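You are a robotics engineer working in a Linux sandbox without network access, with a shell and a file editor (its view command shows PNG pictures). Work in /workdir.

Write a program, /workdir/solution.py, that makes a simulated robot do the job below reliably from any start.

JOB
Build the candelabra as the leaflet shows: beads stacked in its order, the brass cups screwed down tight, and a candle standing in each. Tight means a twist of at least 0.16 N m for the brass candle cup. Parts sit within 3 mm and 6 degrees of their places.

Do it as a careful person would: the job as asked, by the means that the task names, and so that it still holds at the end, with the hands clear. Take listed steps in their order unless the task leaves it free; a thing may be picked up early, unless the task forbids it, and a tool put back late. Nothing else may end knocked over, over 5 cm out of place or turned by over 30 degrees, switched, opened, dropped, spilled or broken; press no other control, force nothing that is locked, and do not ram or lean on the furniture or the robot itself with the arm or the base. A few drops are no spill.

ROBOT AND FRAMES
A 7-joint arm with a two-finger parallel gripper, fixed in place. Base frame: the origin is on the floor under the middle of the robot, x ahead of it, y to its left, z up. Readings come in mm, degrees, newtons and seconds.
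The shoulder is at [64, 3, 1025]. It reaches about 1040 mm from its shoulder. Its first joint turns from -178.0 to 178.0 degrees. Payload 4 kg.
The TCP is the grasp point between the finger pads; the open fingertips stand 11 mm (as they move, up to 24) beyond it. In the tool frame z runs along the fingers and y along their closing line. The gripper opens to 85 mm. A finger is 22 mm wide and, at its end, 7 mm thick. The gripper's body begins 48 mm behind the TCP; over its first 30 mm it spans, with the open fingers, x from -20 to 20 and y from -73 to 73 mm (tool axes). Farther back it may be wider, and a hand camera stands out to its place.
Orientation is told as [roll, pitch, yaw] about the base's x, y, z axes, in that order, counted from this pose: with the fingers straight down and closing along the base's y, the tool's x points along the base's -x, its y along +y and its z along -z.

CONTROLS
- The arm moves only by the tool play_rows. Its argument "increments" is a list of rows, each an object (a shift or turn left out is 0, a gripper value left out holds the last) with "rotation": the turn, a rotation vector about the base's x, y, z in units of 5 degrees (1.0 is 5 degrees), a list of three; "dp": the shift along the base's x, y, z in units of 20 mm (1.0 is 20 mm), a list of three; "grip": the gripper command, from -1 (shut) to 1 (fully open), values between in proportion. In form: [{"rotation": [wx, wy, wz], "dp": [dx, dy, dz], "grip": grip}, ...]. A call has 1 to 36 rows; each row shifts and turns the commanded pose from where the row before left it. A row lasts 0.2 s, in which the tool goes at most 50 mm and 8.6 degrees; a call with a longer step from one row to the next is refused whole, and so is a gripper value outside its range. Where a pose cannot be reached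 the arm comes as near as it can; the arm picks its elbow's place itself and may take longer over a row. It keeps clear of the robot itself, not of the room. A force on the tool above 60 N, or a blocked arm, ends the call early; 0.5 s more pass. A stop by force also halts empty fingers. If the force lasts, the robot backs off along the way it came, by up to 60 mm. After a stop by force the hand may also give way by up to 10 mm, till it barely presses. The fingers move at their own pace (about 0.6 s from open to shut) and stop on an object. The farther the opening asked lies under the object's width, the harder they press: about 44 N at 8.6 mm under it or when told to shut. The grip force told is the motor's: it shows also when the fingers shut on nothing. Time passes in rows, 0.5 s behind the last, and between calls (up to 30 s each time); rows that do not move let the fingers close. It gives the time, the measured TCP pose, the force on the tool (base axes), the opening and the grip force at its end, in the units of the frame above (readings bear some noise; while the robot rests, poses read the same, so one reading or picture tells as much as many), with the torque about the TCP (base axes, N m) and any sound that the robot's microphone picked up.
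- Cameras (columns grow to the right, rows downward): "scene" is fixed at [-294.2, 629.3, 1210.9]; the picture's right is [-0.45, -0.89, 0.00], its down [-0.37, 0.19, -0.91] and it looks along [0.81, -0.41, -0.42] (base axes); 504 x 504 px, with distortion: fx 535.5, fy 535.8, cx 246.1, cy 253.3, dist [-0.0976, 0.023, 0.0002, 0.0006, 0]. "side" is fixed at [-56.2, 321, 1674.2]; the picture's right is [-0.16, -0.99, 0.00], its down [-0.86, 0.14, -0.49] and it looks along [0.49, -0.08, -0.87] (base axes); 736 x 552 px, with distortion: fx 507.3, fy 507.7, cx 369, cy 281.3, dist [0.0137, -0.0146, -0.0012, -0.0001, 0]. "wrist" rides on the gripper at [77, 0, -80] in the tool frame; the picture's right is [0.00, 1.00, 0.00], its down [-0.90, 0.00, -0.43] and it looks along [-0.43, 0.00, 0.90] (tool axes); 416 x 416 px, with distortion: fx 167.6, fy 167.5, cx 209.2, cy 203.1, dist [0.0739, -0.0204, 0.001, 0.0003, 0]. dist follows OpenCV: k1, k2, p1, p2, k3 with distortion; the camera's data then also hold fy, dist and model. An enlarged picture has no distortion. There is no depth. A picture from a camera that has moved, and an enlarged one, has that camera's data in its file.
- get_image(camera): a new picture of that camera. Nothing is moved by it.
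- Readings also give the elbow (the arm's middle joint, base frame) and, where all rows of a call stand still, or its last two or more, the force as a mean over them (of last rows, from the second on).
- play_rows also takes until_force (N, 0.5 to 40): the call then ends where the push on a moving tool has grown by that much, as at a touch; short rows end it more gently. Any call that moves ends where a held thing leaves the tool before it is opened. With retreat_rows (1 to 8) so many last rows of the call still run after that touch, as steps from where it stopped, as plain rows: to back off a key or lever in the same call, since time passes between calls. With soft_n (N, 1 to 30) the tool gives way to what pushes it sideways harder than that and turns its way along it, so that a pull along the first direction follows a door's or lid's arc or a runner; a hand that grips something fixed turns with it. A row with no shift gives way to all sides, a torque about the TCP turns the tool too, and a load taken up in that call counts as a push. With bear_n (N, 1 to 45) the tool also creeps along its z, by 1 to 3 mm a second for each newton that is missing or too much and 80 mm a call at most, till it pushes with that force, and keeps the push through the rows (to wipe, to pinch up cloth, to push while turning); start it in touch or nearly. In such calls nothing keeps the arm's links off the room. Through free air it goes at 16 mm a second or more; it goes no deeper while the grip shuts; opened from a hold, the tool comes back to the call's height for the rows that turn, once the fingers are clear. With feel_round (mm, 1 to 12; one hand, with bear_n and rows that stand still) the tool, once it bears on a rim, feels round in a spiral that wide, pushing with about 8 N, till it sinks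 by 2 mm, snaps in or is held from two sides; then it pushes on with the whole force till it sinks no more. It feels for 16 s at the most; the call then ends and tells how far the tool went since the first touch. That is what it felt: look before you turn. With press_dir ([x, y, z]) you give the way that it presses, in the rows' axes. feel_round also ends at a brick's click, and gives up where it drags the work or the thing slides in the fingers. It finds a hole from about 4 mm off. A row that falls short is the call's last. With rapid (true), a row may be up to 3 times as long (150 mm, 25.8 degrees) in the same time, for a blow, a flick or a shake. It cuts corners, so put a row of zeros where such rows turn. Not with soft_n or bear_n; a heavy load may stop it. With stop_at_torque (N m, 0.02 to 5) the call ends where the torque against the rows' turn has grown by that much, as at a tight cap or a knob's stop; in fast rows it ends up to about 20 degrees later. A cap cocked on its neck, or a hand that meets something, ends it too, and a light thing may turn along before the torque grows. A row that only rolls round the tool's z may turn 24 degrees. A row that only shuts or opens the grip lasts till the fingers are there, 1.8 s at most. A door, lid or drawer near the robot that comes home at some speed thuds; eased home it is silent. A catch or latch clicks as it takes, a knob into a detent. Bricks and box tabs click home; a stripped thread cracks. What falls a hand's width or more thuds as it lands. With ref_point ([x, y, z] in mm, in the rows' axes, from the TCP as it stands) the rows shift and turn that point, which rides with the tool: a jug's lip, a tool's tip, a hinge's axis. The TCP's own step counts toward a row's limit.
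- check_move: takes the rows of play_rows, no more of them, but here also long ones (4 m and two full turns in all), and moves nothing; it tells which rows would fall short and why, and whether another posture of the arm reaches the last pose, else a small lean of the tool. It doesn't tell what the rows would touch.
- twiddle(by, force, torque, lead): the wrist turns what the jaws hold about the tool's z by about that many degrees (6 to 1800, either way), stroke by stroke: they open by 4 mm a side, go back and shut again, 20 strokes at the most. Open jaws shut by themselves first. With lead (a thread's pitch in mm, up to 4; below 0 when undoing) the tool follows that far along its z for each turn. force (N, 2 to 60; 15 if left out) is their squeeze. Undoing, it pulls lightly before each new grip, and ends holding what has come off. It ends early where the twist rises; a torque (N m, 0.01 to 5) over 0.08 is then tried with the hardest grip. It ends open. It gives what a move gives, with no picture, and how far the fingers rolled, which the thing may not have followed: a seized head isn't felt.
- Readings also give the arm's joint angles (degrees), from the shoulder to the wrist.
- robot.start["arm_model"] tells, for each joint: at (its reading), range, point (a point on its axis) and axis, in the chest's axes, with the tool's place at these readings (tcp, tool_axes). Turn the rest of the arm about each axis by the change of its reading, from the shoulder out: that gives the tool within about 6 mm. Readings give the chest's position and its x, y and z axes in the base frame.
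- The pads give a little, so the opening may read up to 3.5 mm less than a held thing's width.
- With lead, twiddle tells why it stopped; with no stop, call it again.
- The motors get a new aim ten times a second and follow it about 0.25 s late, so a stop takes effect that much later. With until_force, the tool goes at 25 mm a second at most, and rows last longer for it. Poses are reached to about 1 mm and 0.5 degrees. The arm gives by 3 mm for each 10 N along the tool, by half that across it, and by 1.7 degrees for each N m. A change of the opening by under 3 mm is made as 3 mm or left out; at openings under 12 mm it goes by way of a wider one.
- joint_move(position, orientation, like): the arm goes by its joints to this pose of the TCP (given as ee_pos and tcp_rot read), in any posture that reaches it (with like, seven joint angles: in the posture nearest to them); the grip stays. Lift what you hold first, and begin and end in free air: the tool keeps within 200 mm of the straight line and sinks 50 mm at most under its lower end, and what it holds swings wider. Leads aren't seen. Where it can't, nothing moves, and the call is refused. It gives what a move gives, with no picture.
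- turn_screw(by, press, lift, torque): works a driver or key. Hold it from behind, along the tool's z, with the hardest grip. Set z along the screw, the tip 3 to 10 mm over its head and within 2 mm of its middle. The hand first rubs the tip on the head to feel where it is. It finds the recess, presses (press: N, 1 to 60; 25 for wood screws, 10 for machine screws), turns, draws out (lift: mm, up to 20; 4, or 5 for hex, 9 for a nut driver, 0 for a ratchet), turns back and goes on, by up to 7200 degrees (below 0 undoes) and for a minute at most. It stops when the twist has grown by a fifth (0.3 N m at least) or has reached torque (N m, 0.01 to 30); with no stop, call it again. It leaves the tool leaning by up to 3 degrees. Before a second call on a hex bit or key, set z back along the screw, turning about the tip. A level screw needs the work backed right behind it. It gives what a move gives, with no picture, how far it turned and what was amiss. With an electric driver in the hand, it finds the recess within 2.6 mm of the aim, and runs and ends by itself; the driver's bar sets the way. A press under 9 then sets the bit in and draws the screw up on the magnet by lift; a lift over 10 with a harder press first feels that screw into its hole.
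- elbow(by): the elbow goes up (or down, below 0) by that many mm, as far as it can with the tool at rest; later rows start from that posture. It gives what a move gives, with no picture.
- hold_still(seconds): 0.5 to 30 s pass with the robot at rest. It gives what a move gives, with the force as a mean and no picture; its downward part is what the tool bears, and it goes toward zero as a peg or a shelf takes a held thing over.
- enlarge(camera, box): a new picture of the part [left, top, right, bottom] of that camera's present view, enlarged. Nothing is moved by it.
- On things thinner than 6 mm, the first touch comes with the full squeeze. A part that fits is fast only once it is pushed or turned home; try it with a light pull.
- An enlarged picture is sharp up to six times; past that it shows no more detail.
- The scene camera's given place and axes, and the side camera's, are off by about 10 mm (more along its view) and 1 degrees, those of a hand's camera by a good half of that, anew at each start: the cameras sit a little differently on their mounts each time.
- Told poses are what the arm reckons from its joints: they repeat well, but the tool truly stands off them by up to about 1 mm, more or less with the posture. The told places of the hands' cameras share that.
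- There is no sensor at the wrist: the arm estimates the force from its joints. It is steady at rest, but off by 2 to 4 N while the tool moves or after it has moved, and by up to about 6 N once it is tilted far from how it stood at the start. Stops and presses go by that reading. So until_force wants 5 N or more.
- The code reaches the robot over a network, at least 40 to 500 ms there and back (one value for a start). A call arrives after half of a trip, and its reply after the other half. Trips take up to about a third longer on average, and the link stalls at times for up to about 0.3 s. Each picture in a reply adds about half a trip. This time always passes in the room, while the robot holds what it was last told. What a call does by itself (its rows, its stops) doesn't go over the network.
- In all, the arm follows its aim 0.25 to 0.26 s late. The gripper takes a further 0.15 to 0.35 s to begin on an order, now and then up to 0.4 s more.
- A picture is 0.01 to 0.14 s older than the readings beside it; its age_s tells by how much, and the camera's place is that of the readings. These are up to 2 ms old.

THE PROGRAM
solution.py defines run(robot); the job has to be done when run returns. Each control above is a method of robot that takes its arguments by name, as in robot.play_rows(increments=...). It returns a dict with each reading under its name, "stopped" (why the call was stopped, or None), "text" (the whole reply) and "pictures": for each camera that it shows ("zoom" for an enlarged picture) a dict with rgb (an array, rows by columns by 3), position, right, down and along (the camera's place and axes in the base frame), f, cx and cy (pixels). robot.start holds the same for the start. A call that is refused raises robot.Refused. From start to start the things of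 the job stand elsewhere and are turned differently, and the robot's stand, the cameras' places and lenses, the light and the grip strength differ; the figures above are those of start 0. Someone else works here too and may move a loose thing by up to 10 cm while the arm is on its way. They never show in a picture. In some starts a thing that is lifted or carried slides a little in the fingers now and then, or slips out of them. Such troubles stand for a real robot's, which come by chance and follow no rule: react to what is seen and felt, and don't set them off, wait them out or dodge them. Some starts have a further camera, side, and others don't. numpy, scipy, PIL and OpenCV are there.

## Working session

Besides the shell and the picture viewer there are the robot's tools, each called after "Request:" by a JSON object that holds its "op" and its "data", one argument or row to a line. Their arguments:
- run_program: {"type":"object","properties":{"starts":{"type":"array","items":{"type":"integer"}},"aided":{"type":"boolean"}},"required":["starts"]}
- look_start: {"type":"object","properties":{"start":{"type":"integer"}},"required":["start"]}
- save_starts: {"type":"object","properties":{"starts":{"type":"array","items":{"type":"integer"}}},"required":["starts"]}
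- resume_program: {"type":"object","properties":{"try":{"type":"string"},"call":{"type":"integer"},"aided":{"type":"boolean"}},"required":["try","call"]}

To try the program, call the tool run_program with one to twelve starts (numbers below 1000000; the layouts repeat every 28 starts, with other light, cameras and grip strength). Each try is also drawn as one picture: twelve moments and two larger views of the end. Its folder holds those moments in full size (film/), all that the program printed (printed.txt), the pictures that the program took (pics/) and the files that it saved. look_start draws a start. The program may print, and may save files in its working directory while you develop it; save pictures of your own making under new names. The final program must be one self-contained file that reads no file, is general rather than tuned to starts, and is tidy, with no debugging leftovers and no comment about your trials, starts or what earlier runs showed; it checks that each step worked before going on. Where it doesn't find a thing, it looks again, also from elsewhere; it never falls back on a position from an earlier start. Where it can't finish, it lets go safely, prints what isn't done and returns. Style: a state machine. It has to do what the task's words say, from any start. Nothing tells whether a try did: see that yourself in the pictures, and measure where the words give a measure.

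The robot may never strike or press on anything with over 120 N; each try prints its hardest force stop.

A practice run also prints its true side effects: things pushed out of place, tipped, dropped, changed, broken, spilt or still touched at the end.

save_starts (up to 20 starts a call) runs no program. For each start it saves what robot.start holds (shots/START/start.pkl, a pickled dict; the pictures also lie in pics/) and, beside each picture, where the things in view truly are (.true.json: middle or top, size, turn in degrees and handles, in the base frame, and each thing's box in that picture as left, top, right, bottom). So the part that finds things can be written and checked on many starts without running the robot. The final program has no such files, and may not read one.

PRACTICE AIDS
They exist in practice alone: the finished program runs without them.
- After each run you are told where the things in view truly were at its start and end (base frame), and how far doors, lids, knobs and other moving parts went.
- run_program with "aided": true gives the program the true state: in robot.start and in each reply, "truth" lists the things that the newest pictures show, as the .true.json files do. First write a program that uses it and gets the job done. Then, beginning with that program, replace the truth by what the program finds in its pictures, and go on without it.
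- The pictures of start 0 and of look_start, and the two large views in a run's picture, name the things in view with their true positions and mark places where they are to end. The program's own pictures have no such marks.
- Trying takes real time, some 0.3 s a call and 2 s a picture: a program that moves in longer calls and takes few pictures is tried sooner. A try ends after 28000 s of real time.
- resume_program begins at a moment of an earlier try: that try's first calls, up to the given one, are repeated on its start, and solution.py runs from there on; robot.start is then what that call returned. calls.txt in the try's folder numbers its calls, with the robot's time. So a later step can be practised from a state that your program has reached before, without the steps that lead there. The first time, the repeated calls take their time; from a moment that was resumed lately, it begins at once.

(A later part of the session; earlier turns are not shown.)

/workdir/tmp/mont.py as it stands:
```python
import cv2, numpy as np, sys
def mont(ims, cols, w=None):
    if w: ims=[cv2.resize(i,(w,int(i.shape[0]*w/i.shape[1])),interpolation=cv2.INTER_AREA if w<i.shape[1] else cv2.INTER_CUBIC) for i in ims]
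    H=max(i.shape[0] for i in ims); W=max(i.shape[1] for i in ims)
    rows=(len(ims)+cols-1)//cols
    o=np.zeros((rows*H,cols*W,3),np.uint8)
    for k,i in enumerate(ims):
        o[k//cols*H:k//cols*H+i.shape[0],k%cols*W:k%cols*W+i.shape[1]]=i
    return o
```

```bash
cd /workdir; cat src/g_world.py solution.py dev/tools.py dev/rig.py tmp/showlog.py
```

```text
# ----------------------------------------------------------------------------- what stands on the table

@dataclass(eq=False)
class Part:
    name: str
    shape: Shape
    colour: str
    pose: Pose = None       # where it was last seen; None while it is held or lost
    placed: bool = False


def slab(size, depth, step=5.0):
    """Points on the top and the sides of a block whose top is centred on the origin."""
    points = grid(spaced(-size[0] / 2, size[0] / 2, step), spaced(-size[1] / 2, size[1] / 2, step),
                  spaced(-depth, 0, step))
    return points[(points[:, 2] == 0) | (abs(points[:, :2]) == np.array(size) / 2).any(1)]


def on_base(points, margin=0.0):
    """Which of these points (in the base's own frame) lie within its rounded outline."""
    straight = (BASE_SIZE[0] - BASE_SIZE[1]) / 2
    return np.hypot(np.maximum(abs(points[..., 0]) - straight, 0), points[..., 1]) < BASE_SIZE[1] / 2 + margin


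class World:
    """The poses of the things (each that of its top's middle, parts apart); the mat's y points away."""

    def __init__(self):
        self.mat = self.base = self.rack = None
        self.leaflet = None       # a pose in its face and the corners of its extent in that pose
        self.parts = [Part(f"{colour} {name}", BEADS[name], colour) for _, colour, name in THREADING]
        self.parts += [Part("cup", CUP, "brass") for _ in RODS] + [Part("candle", CANDLE, "wax") for _ in RODS]

    def tip(self, rod):
        return self.base @ Pose([RODS[rod][0], 0, RODS[rod][1]])

    def floor(self, points, margin=0.0):
        """The height of the mat or the table under these points."""
        over_mat = (abs(self.mat.local(points)[..., :2]) < np.array(MAT_SIZE) / 2 + margin).all(-1)
        return self.mat.p[2] - MAT_THICKNESS * ~over_mat

    def obstacles(self, without=None):
        clouds = [part.pose.apply(part.shape.skin) for part in self.parts if part.pose and part is not without]
        if self.base:
            block = grid(spaced(-155, 155, 5), spaced(-40, 40, 5), [0, -8, -16, -24])
            block = block[on_base(block, 1.5) & ((block[:, 2] == 0) | ~on_base(block, -4))]
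            clouds += [self.base.apply(block)] + [self.tip(rod).apply(ring(4, -depth, 5)) for rod in RODS
                                                  for depth in spaced(0, RODS[rod][1], 4)]
        if self.rack:
            clouds.append(self.rack.apply(slab(RACK_SIZE, RACK_HEIGHT)))
        if self.leaflet:
            face, low, high = self.leaflet
            clouds.append(face.apply(grid(spaced(low[0], high[0], 10), spaced(low[1], high[1], 10), [0])))
        return np.concatenate(clouds + [np.zeros((0, 3))])


class Room:
    """Tells how far the hand, with what it holds, stays from everything else."""

    def __init__(self, world, without=None):
        self.world, self.points = world, world.obstacles(without)

    def clearance(self, tool, opening, load=None):
        """load is the held part's corners in the tool frame."""
        boxes = hand_boxes(opening) + ([] if load is None else [(load.min(0), load.max(0))])
        low, high = np.array(boxes).transpose(1, 0, 2)
        corners = tool.apply(np.where(BOX_CORNERS[:, None], high, low).reshape(-1, 3))
        least = min(self.headroom(tool, opening) + 4, TABLE_REACH - abs(self.world.mat.local(corners)[:, 0]).max())
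        near = self.points[((self.points > corners.min(0) - 30) & (self.points < corners.max(0) + 30)).all(1)]
        local = tool.local(near)[:, None]
        return min(least, 30.0, norm(np.maximum(np.maximum(low - local, local - high), 0)).min(initial=30.0))

    def headroom(self, tool, opening):
        """How far the hand stays above the mat and the table."""
        low, high = np.array(hand_boxes(opening)).transpose(1, 0, 2)
        corners = tool.apply(np.where(BOX_CORNERS[:, None], high, low).reshape(-1, 3))
        return (corners[:, 2] - self.world.floor(corners, 4.0)).min()
import sys; sys.path.insert(0,'/workdir/dev')
from rig import *
def run(robot):
    A=Arm(Spy(robot))
    try: main(A)
    finally: dump()
def aimed(R,point,distance):
    cam=Pose([0,0,0],R)@CAMERA
    return Pose(point-distance*cam.R@unit([0,-.12,1])-cam.p,R)
def main(A):
    W=World()
    A.move(Pose([*A.tool.p[:2],max(A.tool.p[2],1090)],A.tool.R))
    V=[]
    for az in (50,5,-40):
        g=Pose(A.shoulder+500*heading(az*DEG)+[0,0,190],tool_rotation(az*DEG,25*DEG))
        if not A.jump(g): print('NO JUMP')
        V.append(keep('over',A.picture()))
    A.balance=white_balance(V)
    for v in V: v.balance=np.float32(A.balance)
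    z=clutter_height(V,A.shoulder)
    ch=Chart(Pose([500,0,z-12]),800,6)
    mat,ms=ch.best_rectangle(ch.blend(V,matness)[0],MAT_SIZE,25,np.arange(0,180,3)*DEG)
    if mat.R[:,1]@(mat.p-A.shoulder)<0: mat=mat@Pose(R=turn(UP*np.pi))
    W.mat=mat; R=Room(W); room=lambda t:R.clearance(t,85)
    S=[]
    for u in (360,120,-120,-360):
        c=mat.apply([u,0,0]); g=A.within_reach(aimed(tool_rotation(azimuth(mat.R[:,1]),22*DEG),c,400))
        A.travel(g,room)
        keep('full',A.picture()); S.append(keep('near',A.picture(c,255)))
    c2=Chart(mat.shifted([0,0,32]),520,4)
    base,bs=c2.best_rectangle(c2.blend(S,speckle)[0],(290,80),20,np.arange(0,180,4)*DEG); W.base=base
    W.leaflet=(mat@Pose([0,MAT_SIZE[1]/2+70,0],turn(X_AXIS*70*DEG)),[-400,0],[400,300])
    R=Room(W); out=azimuth(base.p-A.shoulder); C=[]
    for spin in range(-135,136,45):
        for tilt in [np.zeros(3)]+[a*DEG*heading(out+b*DEG) for a in (20,38) for b in range(0,360,45)]:
            Rt=turn(tilt)@tool_rotation(out+spin*DEG)
            for d in (250,290,330):
                g=aimed(Rt,base.p,d)
                if angle_between((g@CAMERA).p-base.p,base.axis)<42*DEG and A.reaches(g) and g.p[2]>base.p[2]+150 and room(g)>=28: C.append((g,spin)); break
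    P=[min(C,key=lambda c:angle_between((c[0]@CAMERA).p-base.p,UP))]
    def info(Q):
        M=np.array([q[0].R for q in Q]); M=M-M.mean(0); return np.linalg.slogdet(np.einsum('nij,nik->jk',M,M)+.02*np.eye(3))[1]
    while len(P)<6: P.append(max((c for c in C if c not in P),key=lambda c:info(P+[c])))
    print(len(C),info(P),[(s,g.axis) for g,s in P])
    for g,s in sorted(P,key=lambda c:c[1]):
        A.travel(g,room); keep('cal',A.picture(base.p+[0,0,15],175))
import sys,glob,pickle,time,json,os
sys.path.insert(0,'/workdir/tmp')
from mont import mont
for _f in sorted(glob.glob('/workdir/src/*.py')): exec(compile(open(_f).read(),_f,'exec'))
np.set_printoptions(precision=2,suppress=True,linewidth=200)
def draw(view,shape,pose,creases=False,im=None,k=1,normals=False):
    if im is None: im=cv2.resize(view.rgb[:,:,::-1].copy(),None,fx=k,fy=k,interpolation=cv2.INTER_CUBIC)
    P,N,K=model_edges(shape,pose,view,1.5,creases)
    for p,n,kk in zip((view.project(P)+.5)*k-.5,N,K):
        if abs(p).max()>1e4: continue
        cv2.circle(im,(int(p[0]*16),int(p[1]*16)),10,[(0,255,0),(255,255,0),(255,0,255)][kk],-1,cv2.LINE_AA,4)
        if normals: cv2.line(im,tuple(p.astype(int)),tuple((p+8*n).astype(int)),(255,255,255))
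    return im
def put(im,s,row=0): cv2.putText(im,s,(3,14+15*row),0,.45,(0,0,0),3); cv2.putText(im,s,(3,14+15*row),0,.45,(0,255,255),1); return im
def save(ims,cols,w=None,name='a'): cv2.imwrite(f'/workdir/tmp/{name}.png',mont(ims,cols,w))
def hmount(h): return Pose(h[:3],turn(np.radians(h[3:])))
"""experiment rig"""
import sys; sys.path.insert(0,'/workdir/dev')
from tools import *
class Spy:
    def __init__(s,robot): s._r=robot; s.start=robot.start; s.Refused=robot.Refused; s.quiet=False; s.n=0; s.last=robot.start
    def __getattr__(s,n):
        f=getattr(s._r,n)
        def g(**k):
            r=f(**k); s.n+=1; s.last=r
            if 'ee_pos' in r and not s.quiet:
                extra={a:b for a,b in r.items() if a not in ('text','pictures','truth','chest position','chest axes','elbow','joint angles',"joints allow a turn about the tool's z of",'ee_pos','tcp_rot','ft_force','moment','grip_width','gripper_force','t') and b is not None}
                extra={a[:30]:(b[:70] if isinstance(b,str) else b) for a,b in extra.items() if not a.startswith('stopped in')}
                print(f"#{s.n} {n} t={r['t']} p={r['ee_pos']} r={r['tcp_rot']} F={r['ft_force']} M={r['moment']} w={r['grip_width']} g={r['gripper_force']}",extra,{a:b for a,b in k.items() if a!='increments'})
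            return r
        return g
LOG=[]
def keep(tag,v,**k):
    v._layers={}; LOG.append(dict(tag=tag,rgb=v.rgb,view=dict(K=v.K,told=(v.told.p,v.told.R),pose=(v.pose.p,v.pose.R),balance=v.balance,opening=v.opening),**k)); return v
def dump(): pickle.dump(LOG,open('log.pkl','wb'))
def unkeep(P):
    d=P['view']; K=d['K']; R=d['told'][1]
    v=View(dict(rgb=P['rgb'],position=d['told'][0],right=R[:,0],down=R[:,1],along=R[:,2],f=K[0,0],fy=K[1,1],cx=K[0,2],cy=K[1,2]),None,d['balance'])
    v.pose=Pose(*d['pose']); v.tool=v.told@CAMERA.inverse(); v.opening=d['opening']; return v
def go(A,p,side,lean=0,opening=None):
    g=Pose(p,tool_rotation(side*DEG,lean*DEG)); assert A.reaches(g),p
    return A.play(A.sweep(A.aim,g),opening)
def home(A):
    A.straight(Pose([*A.tool.p[:2],1080],A.tool.R)); az=azimuth(A.tool.p-A.shoulder)
    g=Pose(A.tool.p,tool_rotation(az+2.2))
    A.read(A.robot.joint_move(position=g.p.tolist(),orientation=Rotation.from_matrix(g.R@TOOL_DOWN).as_euler('xyz',degrees=True).tolist(),like=(A.posture(g)/DEG).tolist()))
def outside(A,X,tag,rad=60,cam='scene'):
    v=View(CAMS[cam]); uv=v.project(np.array(X,float)); h=max(rad*v.scale_at(np.array(X,float)),42)
    P=A.robot.enlarge(camera=cam,box=[int(a) for a in np.r_[uv-h,uv+h]])['pictures']['zoom']; LOG.append(dict(P,tag=tag))
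CAMS=pickle.load(open('/workdir/shots/7/start.pkl','rb'))['pictures']
def truth(s):
    T={}
    for f in glob.glob(f'/workdir/shots/{s%28}/pics/*.true.json'):
        for t in json.load(open(f))['things']: T[(t['name'],tuple(t['centre']))]=t
    return list(T.values())
import sys,pickle; sys.path.insert(0,'/workdir/tmp')
from mont import *
L=pickle.load(open(sys.argv[1],'rb')); sel=eval(sys.argv[2]); cols=int(sys.argv[3]) if len(sys.argv)>3 else 5
ims=[]
for i,P in enumerate(L):
    if sel(i,P['tag']):
        im=P['rgb'][:,:,::-1].copy(); cv2.putText(im,f"{i} {P['tag']}",(3,14),0,.5,(0,255,0),1); ims.append(im)
cv2.imwrite('/workdir/tmp/a.png',mont(ims,cols,w=int(sys.argv[4]) if len(sys.argv)>4 else None))
```

```bash
cd /workdir; cat dev/cal0.py dev/cal1.py dev/t3.py; sed -i 's/A=Arm(Spy(robot))/A=Arm(robot)/; s/^    print(len(C),info(P).*$/    print(len(C),round(info(P),2))/' solution.py; python -c "
import json;d=json.load(open('shots/19/pics/000_side.true.json')) if __import__('os').path.exists('shots/19/pics/000_side.true.json') else json.load(open('shots/19/pics/000_scene.true.json'))
for t in d['things'][:30]: print(t)"
```

```text
from ex import *
import sys
from scipy.optimize import least_squares
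class View:
    def __init__(s,P):
        s.rgb=P['rgb']; s.f=P['f']; s.c=np.array([P['cx'],P['cy']]); s.pos0=np.array(P['position'],float)
        s.R0=Rot.from_matrix(np.array([P['right'],P['down'],P['along']]).T).as_matrix(); s.set(np.zeros(7))
    def set(s,h):
        s.pos=s.pos0+s.R0@h[:3]; s.R=s.R0@rv(np.radians(h[3:6])); s.ff=s.f*(1+h[6]/100 if len(h)>6 else 1)
    def proj(s,X):
        c=(X-s.pos)@s.R; return c[...,:2]/c[...,2:]*s.ff+s.c
    def ray(s,uv):
        d=np.concatenate([(uv-s.c)/s.ff,np.ones(uv.shape[:-1]+(1,))],-1)@s.R.T
        return d/np.linalg.norm(d,axis=-1,keepdims=True)
def ortho(v,c,half,res,z):
    g=np.arange(-half,half,res); X,Y=np.meshgrid(c[0]+g,c[1]+g)
    uv=v.proj(np.stack([X,Y,np.full_like(X,z)],-1)).astype(np.float32)
    return cv2.remap(v.rgb,uv[...,0],uv[...,1],cv2.INTER_CUBIC)
def calib(V,c,free=6):
    sift=cv2.SIFT_create(contrastThreshold=.03,enable_precise_upscale=True); F=[]; res=.6
    for v in V:
        o=ortho(v,c,170,res,779.); k,d=sift.detectAndCompute(cv2.cvtColor(o,cv2.COLOR_RGB2GRAY),None)
        xy=np.array([a.pt for a in k])*res-170+c[:2]
        F.append((xy,d,v.proj(np.c_[xy,np.full(len(xy),779.)])))
    M=[]
    for i in range(len(V)):
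        for j in range(i):
            ms=[a for a,b in cv2.BFMatcher().knnMatch(F[i][1],F[j][1],k=2) if a.distance<.75*b.distance]
            a=np.array([m.queryIdx for m in ms]); b=np.array([m.trainIdx for m in ms])
            H,inl=cv2.findHomography(F[i][0][a],F[j][0][b],cv2.RANSAC,.8); inl=inl.ravel()>0
            M.append((i,j,F[i][2][a[inl]],F[j][2][b[inl]]))
    print([len(m[2]) for m in M])
    def hit(v,uv,pl):
        n=np.array([pl[1]/100,pl[2]/100,1]); d=v.ray(uv); t=((np.array([c[0],c[1],pl[0]])-v.pos)@n)/(d@n); return v.pos+d*t[:,None]
    def f(x):
        h=np.zeros(7); h[:free]=x[3:]
        for v in V: v.set(h)
        return np.concatenate([(hit(V[i],a,x)-hit(V[j],b,x))[:,:2].ravel() for i,j,a,b in M])
    r=least_squares(f,np.r_[779,0,0,np.zeros(free)],loss='soft_l1',f_scale=.3)
    e=f(r.x); print(r.x,'rms',e.std())
    print([tuple(np.round((hit(V[i],a,r.x)-hit(V[j],b,r.x))[:,:2].mean(0),2).tolist()) for i,j,a,b in M if j==0])
    return r.x
if __name__=='__main__':
    L=pickle.load(open('/workdir/runs/004_start0/log.pkl','rb'))
    V=[View(P) for P in L if P['tag']=='calz']
    c=np.array([589,308,779.])
    for free in (7,6):
        for v in V: v.set(np.zeros(7))
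        x=calib(V,c,free)
    sys.path.insert(0,'/workdir/tmp'); from mont import mont
    cv2.imwrite('/workdir/tmp/a.png',mont([ortho(v,c,170,.6,x[0])[:,:,::-1] for v in V],4,480))
    for sub in ([1,2,3,4],[2,3,4,5],[1,3,5,6],[0,2,4,6]):
        for v in V: v.set(np.zeros(7))
        calib([V[i] for i in sub],c)
from cal0 import *
def tracks(V,c):
    sift=cv2.SIFT_create(contrastThreshold=.03,enable_precise_upscale=True); F=[]; res=.6
    for v in V:
        o=ortho(v,c,170,res,779.); k,d=sift.detectAndCompute(cv2.cvtColor(o,cv2.COLOR_RGB2GRAY),None)
        xy=np.array([a.pt for a in k])*res-170+c[:2]
        F.append((xy,d,v.proj(np.c_[xy,np.full(len(xy),779.)])))
    ref=int(np.argmin([v.R[2,2] for v in V])); obs=[]
    for i in range(len(V)):
        ms=[a for a,b in cv2.BFMatcher().knnMatch(F[i][1],F[ref][1],k=2) if a.distance<.75*b.distance]
        a=np.array([m.queryIdx for m in ms]); b=np.array([m.trainIdx for m in ms])
        H,inl=cv2.findHomography(F[i][0][a],F[ref][0][b],cv2.RANSAC,.6); inl=inl.ravel()>0
        obs.append((b[inl],F[i][2][a[inl]]))
    cnt=np.bincount(np.concatenate([np.unique(o[0]) for i,o in enumerate(obs) if i!=ref]),minlength=len(F[ref][0]))
    keep=np.argsort(-cnt)[:150]; idx=-np.ones(len(cnt),int); idx[keep]=np.arange(150)
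    return F[ref][0][keep],[(idx[b][idx[b]>=0],uv[idx[b]>=0]) for b,uv in obs]
def ba(V,xy,obs,c,freef=False,st=.4,sr=.06,show=True):
    n=len(V); m=len(xy)
    def f(x):
        h=x[:7].copy(); pl=x[7:10]; d=x[10:10+6*n].reshape(n,6); P=x[10+6*n:].reshape(m,2)
        X=np.c_[P,pl[0]+(P-c[:2])@pl[1:]/100]; out=[]
        for v,(i,uv),e in zip(V,obs,d):
            v.set(h); v.pos=v.pos+e[:3]; v.R=rv(np.radians(e[3:]))@v.R
            out.append((v.proj(X[i])-uv).ravel()/.25)
        return np.concatenate(out+[(d/np.r_[st,st,st,sr,sr,sr]).ravel(),[h[6]*(.01 if freef else 1000)]])
    x=np.r_[np.zeros(7),779,0,0,np.zeros(6*n),xy.ravel()]
    for it in range(4):
        r=f(x); J=np.array([(f(x+1e-4*e)-r)/1e-4 for e in np.eye(len(x))]).T
        w=np.ones(len(r)); 
        if it>0: w[:-6*n-1]=1/(1+(r[:-6*n-1]/2)**2)
        H=J.T@(J*w[:,None]); x=x-np.linalg.solve(H,J.T@(w*r))
    r=f(x); sd=np.sqrt(np.diag(np.linalg.inv(H)))
    print('h',x[:7],'plane',x[7:10],'sd',sd[:10],'px',np.median(abs(r[:-6*n-1]))*.25*1.48)
    d=x[10:10+6*n].reshape(n,6)
    if show: print(d.std(0))
    return x,d
if __name__=='__main__':
  for run,c in (('005_start9',[428,436,779.]),('005_start7',[651,-33,779.])):
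    L=pickle.load(open(f'/workdir/runs/{run}/log.pkl','rb'))
    V=[View(P) for P in L if P['tag']=='calz']; c=np.array(c)
    xy,obs=tracks(V,c); print([len(o[0]) for o in obs])
    ba(V,xy,obs,c,True); x,d=ba(V,xy,obs,c)
    print(np.c_[d,[P['R'][:,2] for P in L]][::2])
    rng=np.random.default_rng(0)
    for k in range(5):
        sub=np.arange(k,30,5); ba([V[i] for i in sub],xy,[obs[i] for i in sub]+[],c,show=False) if len(set(np.concatenate([obs[i][0] for i in sub])))==150 else print('skip')
from rig import *
from scipy.optimize import minimize
L=pickle.load(open('/workdir/runs/009_start7/log.pkl','rb'))
V=[unkeep(P) for P in L[:5]]
COLOURS['brass']=(39,13,.3)
def mk(x): 
    H,R,zf,ri,zi=x
    return Shape([(9,-H/2),(R,-H/2+zf),(R,H/2-.7),(R-.7,H/2)],(-13,16),holes=[(ri,H/2-zi,1,False),(R-.3,H/2-.3,1,False)])
def sc(x,show=False):
    s=mk(x); p=Pose([455.3,141.4,749+x[0]/2]); pr=(p,np.diag([0,0,1e4,1e7,1e7,0]))
    f=refine(s,'brass',p,V,(2,1.5,1,.8,.8),pr)
    if show: print(x,f.pose.p,f.score,f.support); return s,f
    return -f.score
r=minimize(sc,[34,14.5,5,11.5,1],method='Nelder-Mead',options=dict(initial_simplex=np.array([34,14.5,5,11.5,1])+np.r_[np.zeros((1,5)),np.diag([1,.3,1,.3,.5])],maxfev=200))
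s,f=sc(r.x,True)
for H in (32,33,34,35,36): sc([H,14.5,5,11.5,1],True)
L8=pickle.load(open('/workdir/runs/008_start7/log.pkl','rb'))
def tune(name,col,mk,x0,c):
    V=[unkeep(P) for P in L8 if P['tag']==name and 'view' in P]
    def sc(x):
        s=mk(x); p=Pose(c); return -refine(s,col,p,V,(2,1.5,1,.8,.8),(p,np.diag([0,0,1e4,1e7,1e7,0]))).score
    x0=np.array(x0,float); r=minimize(sc,x0,method='Nelder-Mead',options=dict(initial_simplex=x0+np.r_[np.zeros((1,len(x0))),.6*np.eye(len(x0))],maxfev=200)); print(name,sc(x0),r.x,r.fun)
tune('cone','red',lambda x:bead_shape([(21.2,-12),(x[0],-11),(x[0],x[1]),(x[2],12)],(0,0)),[22,-4.5,10.5],[526,-374,761])
tune('disc','red',lambda x:bead_shape([(x[0],-8),(x[2],-x[1]),(x[2],x[1]),(x[0],8)],(0,0)),[21.5,3,23],[581,189,757])
{'name': 'candelabra base', 'centre': [539.0, 589.0, 825.0], 'size': [310.0, 80.0, 157.0], 'yaw': 129.0, 'tilt': 11, 'foot_top_z': [738.0, 912.0], 'box': [142, 207, 287, 346]}
{'name': 'teal cone bead', 'centre': [757.0, 303.0, 761.0], 'size': [44.0, 44.0, 24.0], 'yaw': 20.0, 'tilt': 0, 'foot_top_z': [749.0, 773.0], 'box': [331, 175, 352, 193]}
{'name': 'yellow ball bead', 'centre': [786.0, 194.0, 763.0], 'size': [35.0, 35.0, 28.0], 'yaw': 22.0, 'tilt': 0, 'foot_top_z': [749.0, 777.0], 'box': [377, 158, 393, 174]}
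{'name': 'red disc bead', 'centre': [196.0, 449.0, 757.0], 'size': [46.0, 46.0, 16.0], 'yaw': -7.0, 'tilt': 0, 'foot_top_z': [749.0, 765.0], 'box': [325, 410, 358, 442]}
{'name': 'purple hexagon bead', 'centre': [694.0, 194.0, 759.0], 'size': [38.0, 44.0, 20.0], 'yaw': 6.0, 'tilt': 0, 'foot_top_z': [749.0, 769.0], 'box': [389, 181, 408, 201]}
{'name': 'pink ball bead', 'centre': [344.0, 505.0, 763.0], 'size': [35.0, 35.0, 28.0], 'yaw': 8.0, 'tilt': 0, 'foot_top_z': [749.0, 777.0], 'box': [272, 341, 294, 364]}
{'name': 'green cube bead', 'centre': [660.0, 286.0, 762.0], 'size': [30.0, 30.0, 26.0], 'yaw': -57.0, 'tilt': 0, 'foot_top_z': [749.0, 775.0], 'box': [350, 196, 371, 218]}
{'name': 'orange disc bead', 'centre': [247.0, 643.0, 757.0], 'size': [46.0, 46.0, 16.0], 'yaw': -62.0, 'tilt': 0, 'foot_top_z': [749.0, 765.0], 'box': [181, 414, 215, 447]}
{'name': 'blue ball bead', 'centre': [308.0, 407.0, 763.0], 'size': [35.0, 35.0, 28.0], 'yaw': 5.0, 'tilt': 0, 'foot_top_z': [749.0, 777.0], 'box': [338, 344, 360, 366]}
{'name': 'red cone bead', 'centre': [707.0, 78.0, 761.0], 'size': [44.0, 44.0, 24.0], 'yaw': 96.0, 'tilt': 0, 'foot_top_z': [749.0, 773.0], 'box': [437, 170, 458, 188]}
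{'name': 'yellow cube bead', 'centre': [113.0, 480.0, 755.0], 'size': [30.0, 30.0, 26.0], 'yaw': 140.0, 'tilt': 90, 'foot_top_z': [740.0, 770.0], 'box': [319, 469, 349, 506]}
{'name': 'blue disc bead', 'centre': [457.0, 438.0, 757.0], 'size': [46.0, 46.0, 16.0], 'yaw': -138.0, 'tilt': 0, 'foot_top_z': [749.0, 765.0], 'box': [295, 284, 322, 307]}
{'name': 'white hexagon bead', 'centre': [269.0, 346.0, 756.0], 'size': [38.0, 44.0, 20.0], 'yaw': -59.0, 'tilt': 20, 'foot_top_z': [738.0, 774.0], 'box': [380, 354, 409, 384]}
{'name': 'candle', 'centre': [472.0, 276.0, 805.0], 'size': [22.0, 22.0, 104.0], 'yaw': -45.0, 'tilt': 0, 'foot_top_z': [753.0, 857.0], 'box': [389, 223, 403, 270]}
{'name': 'candle', 'centre': [511.0, 237.0, 805.0], 'size': [22.0, 22.0, 104.0], 'yaw': -45.0, 'tilt': 0, 'foot_top_z': [753.0, 857.0], 'box': [403, 205, 417, 252]}
{'name': 'candle', 'centre': [550.0, 198.0, 805.0], 'size': [22.0, 22.0, 104.0], 'yaw': -45.0, 'tilt': 0, 'foot_top_z': [753.0, 857.0], 'box': [416, 189, 430, 234]}
```

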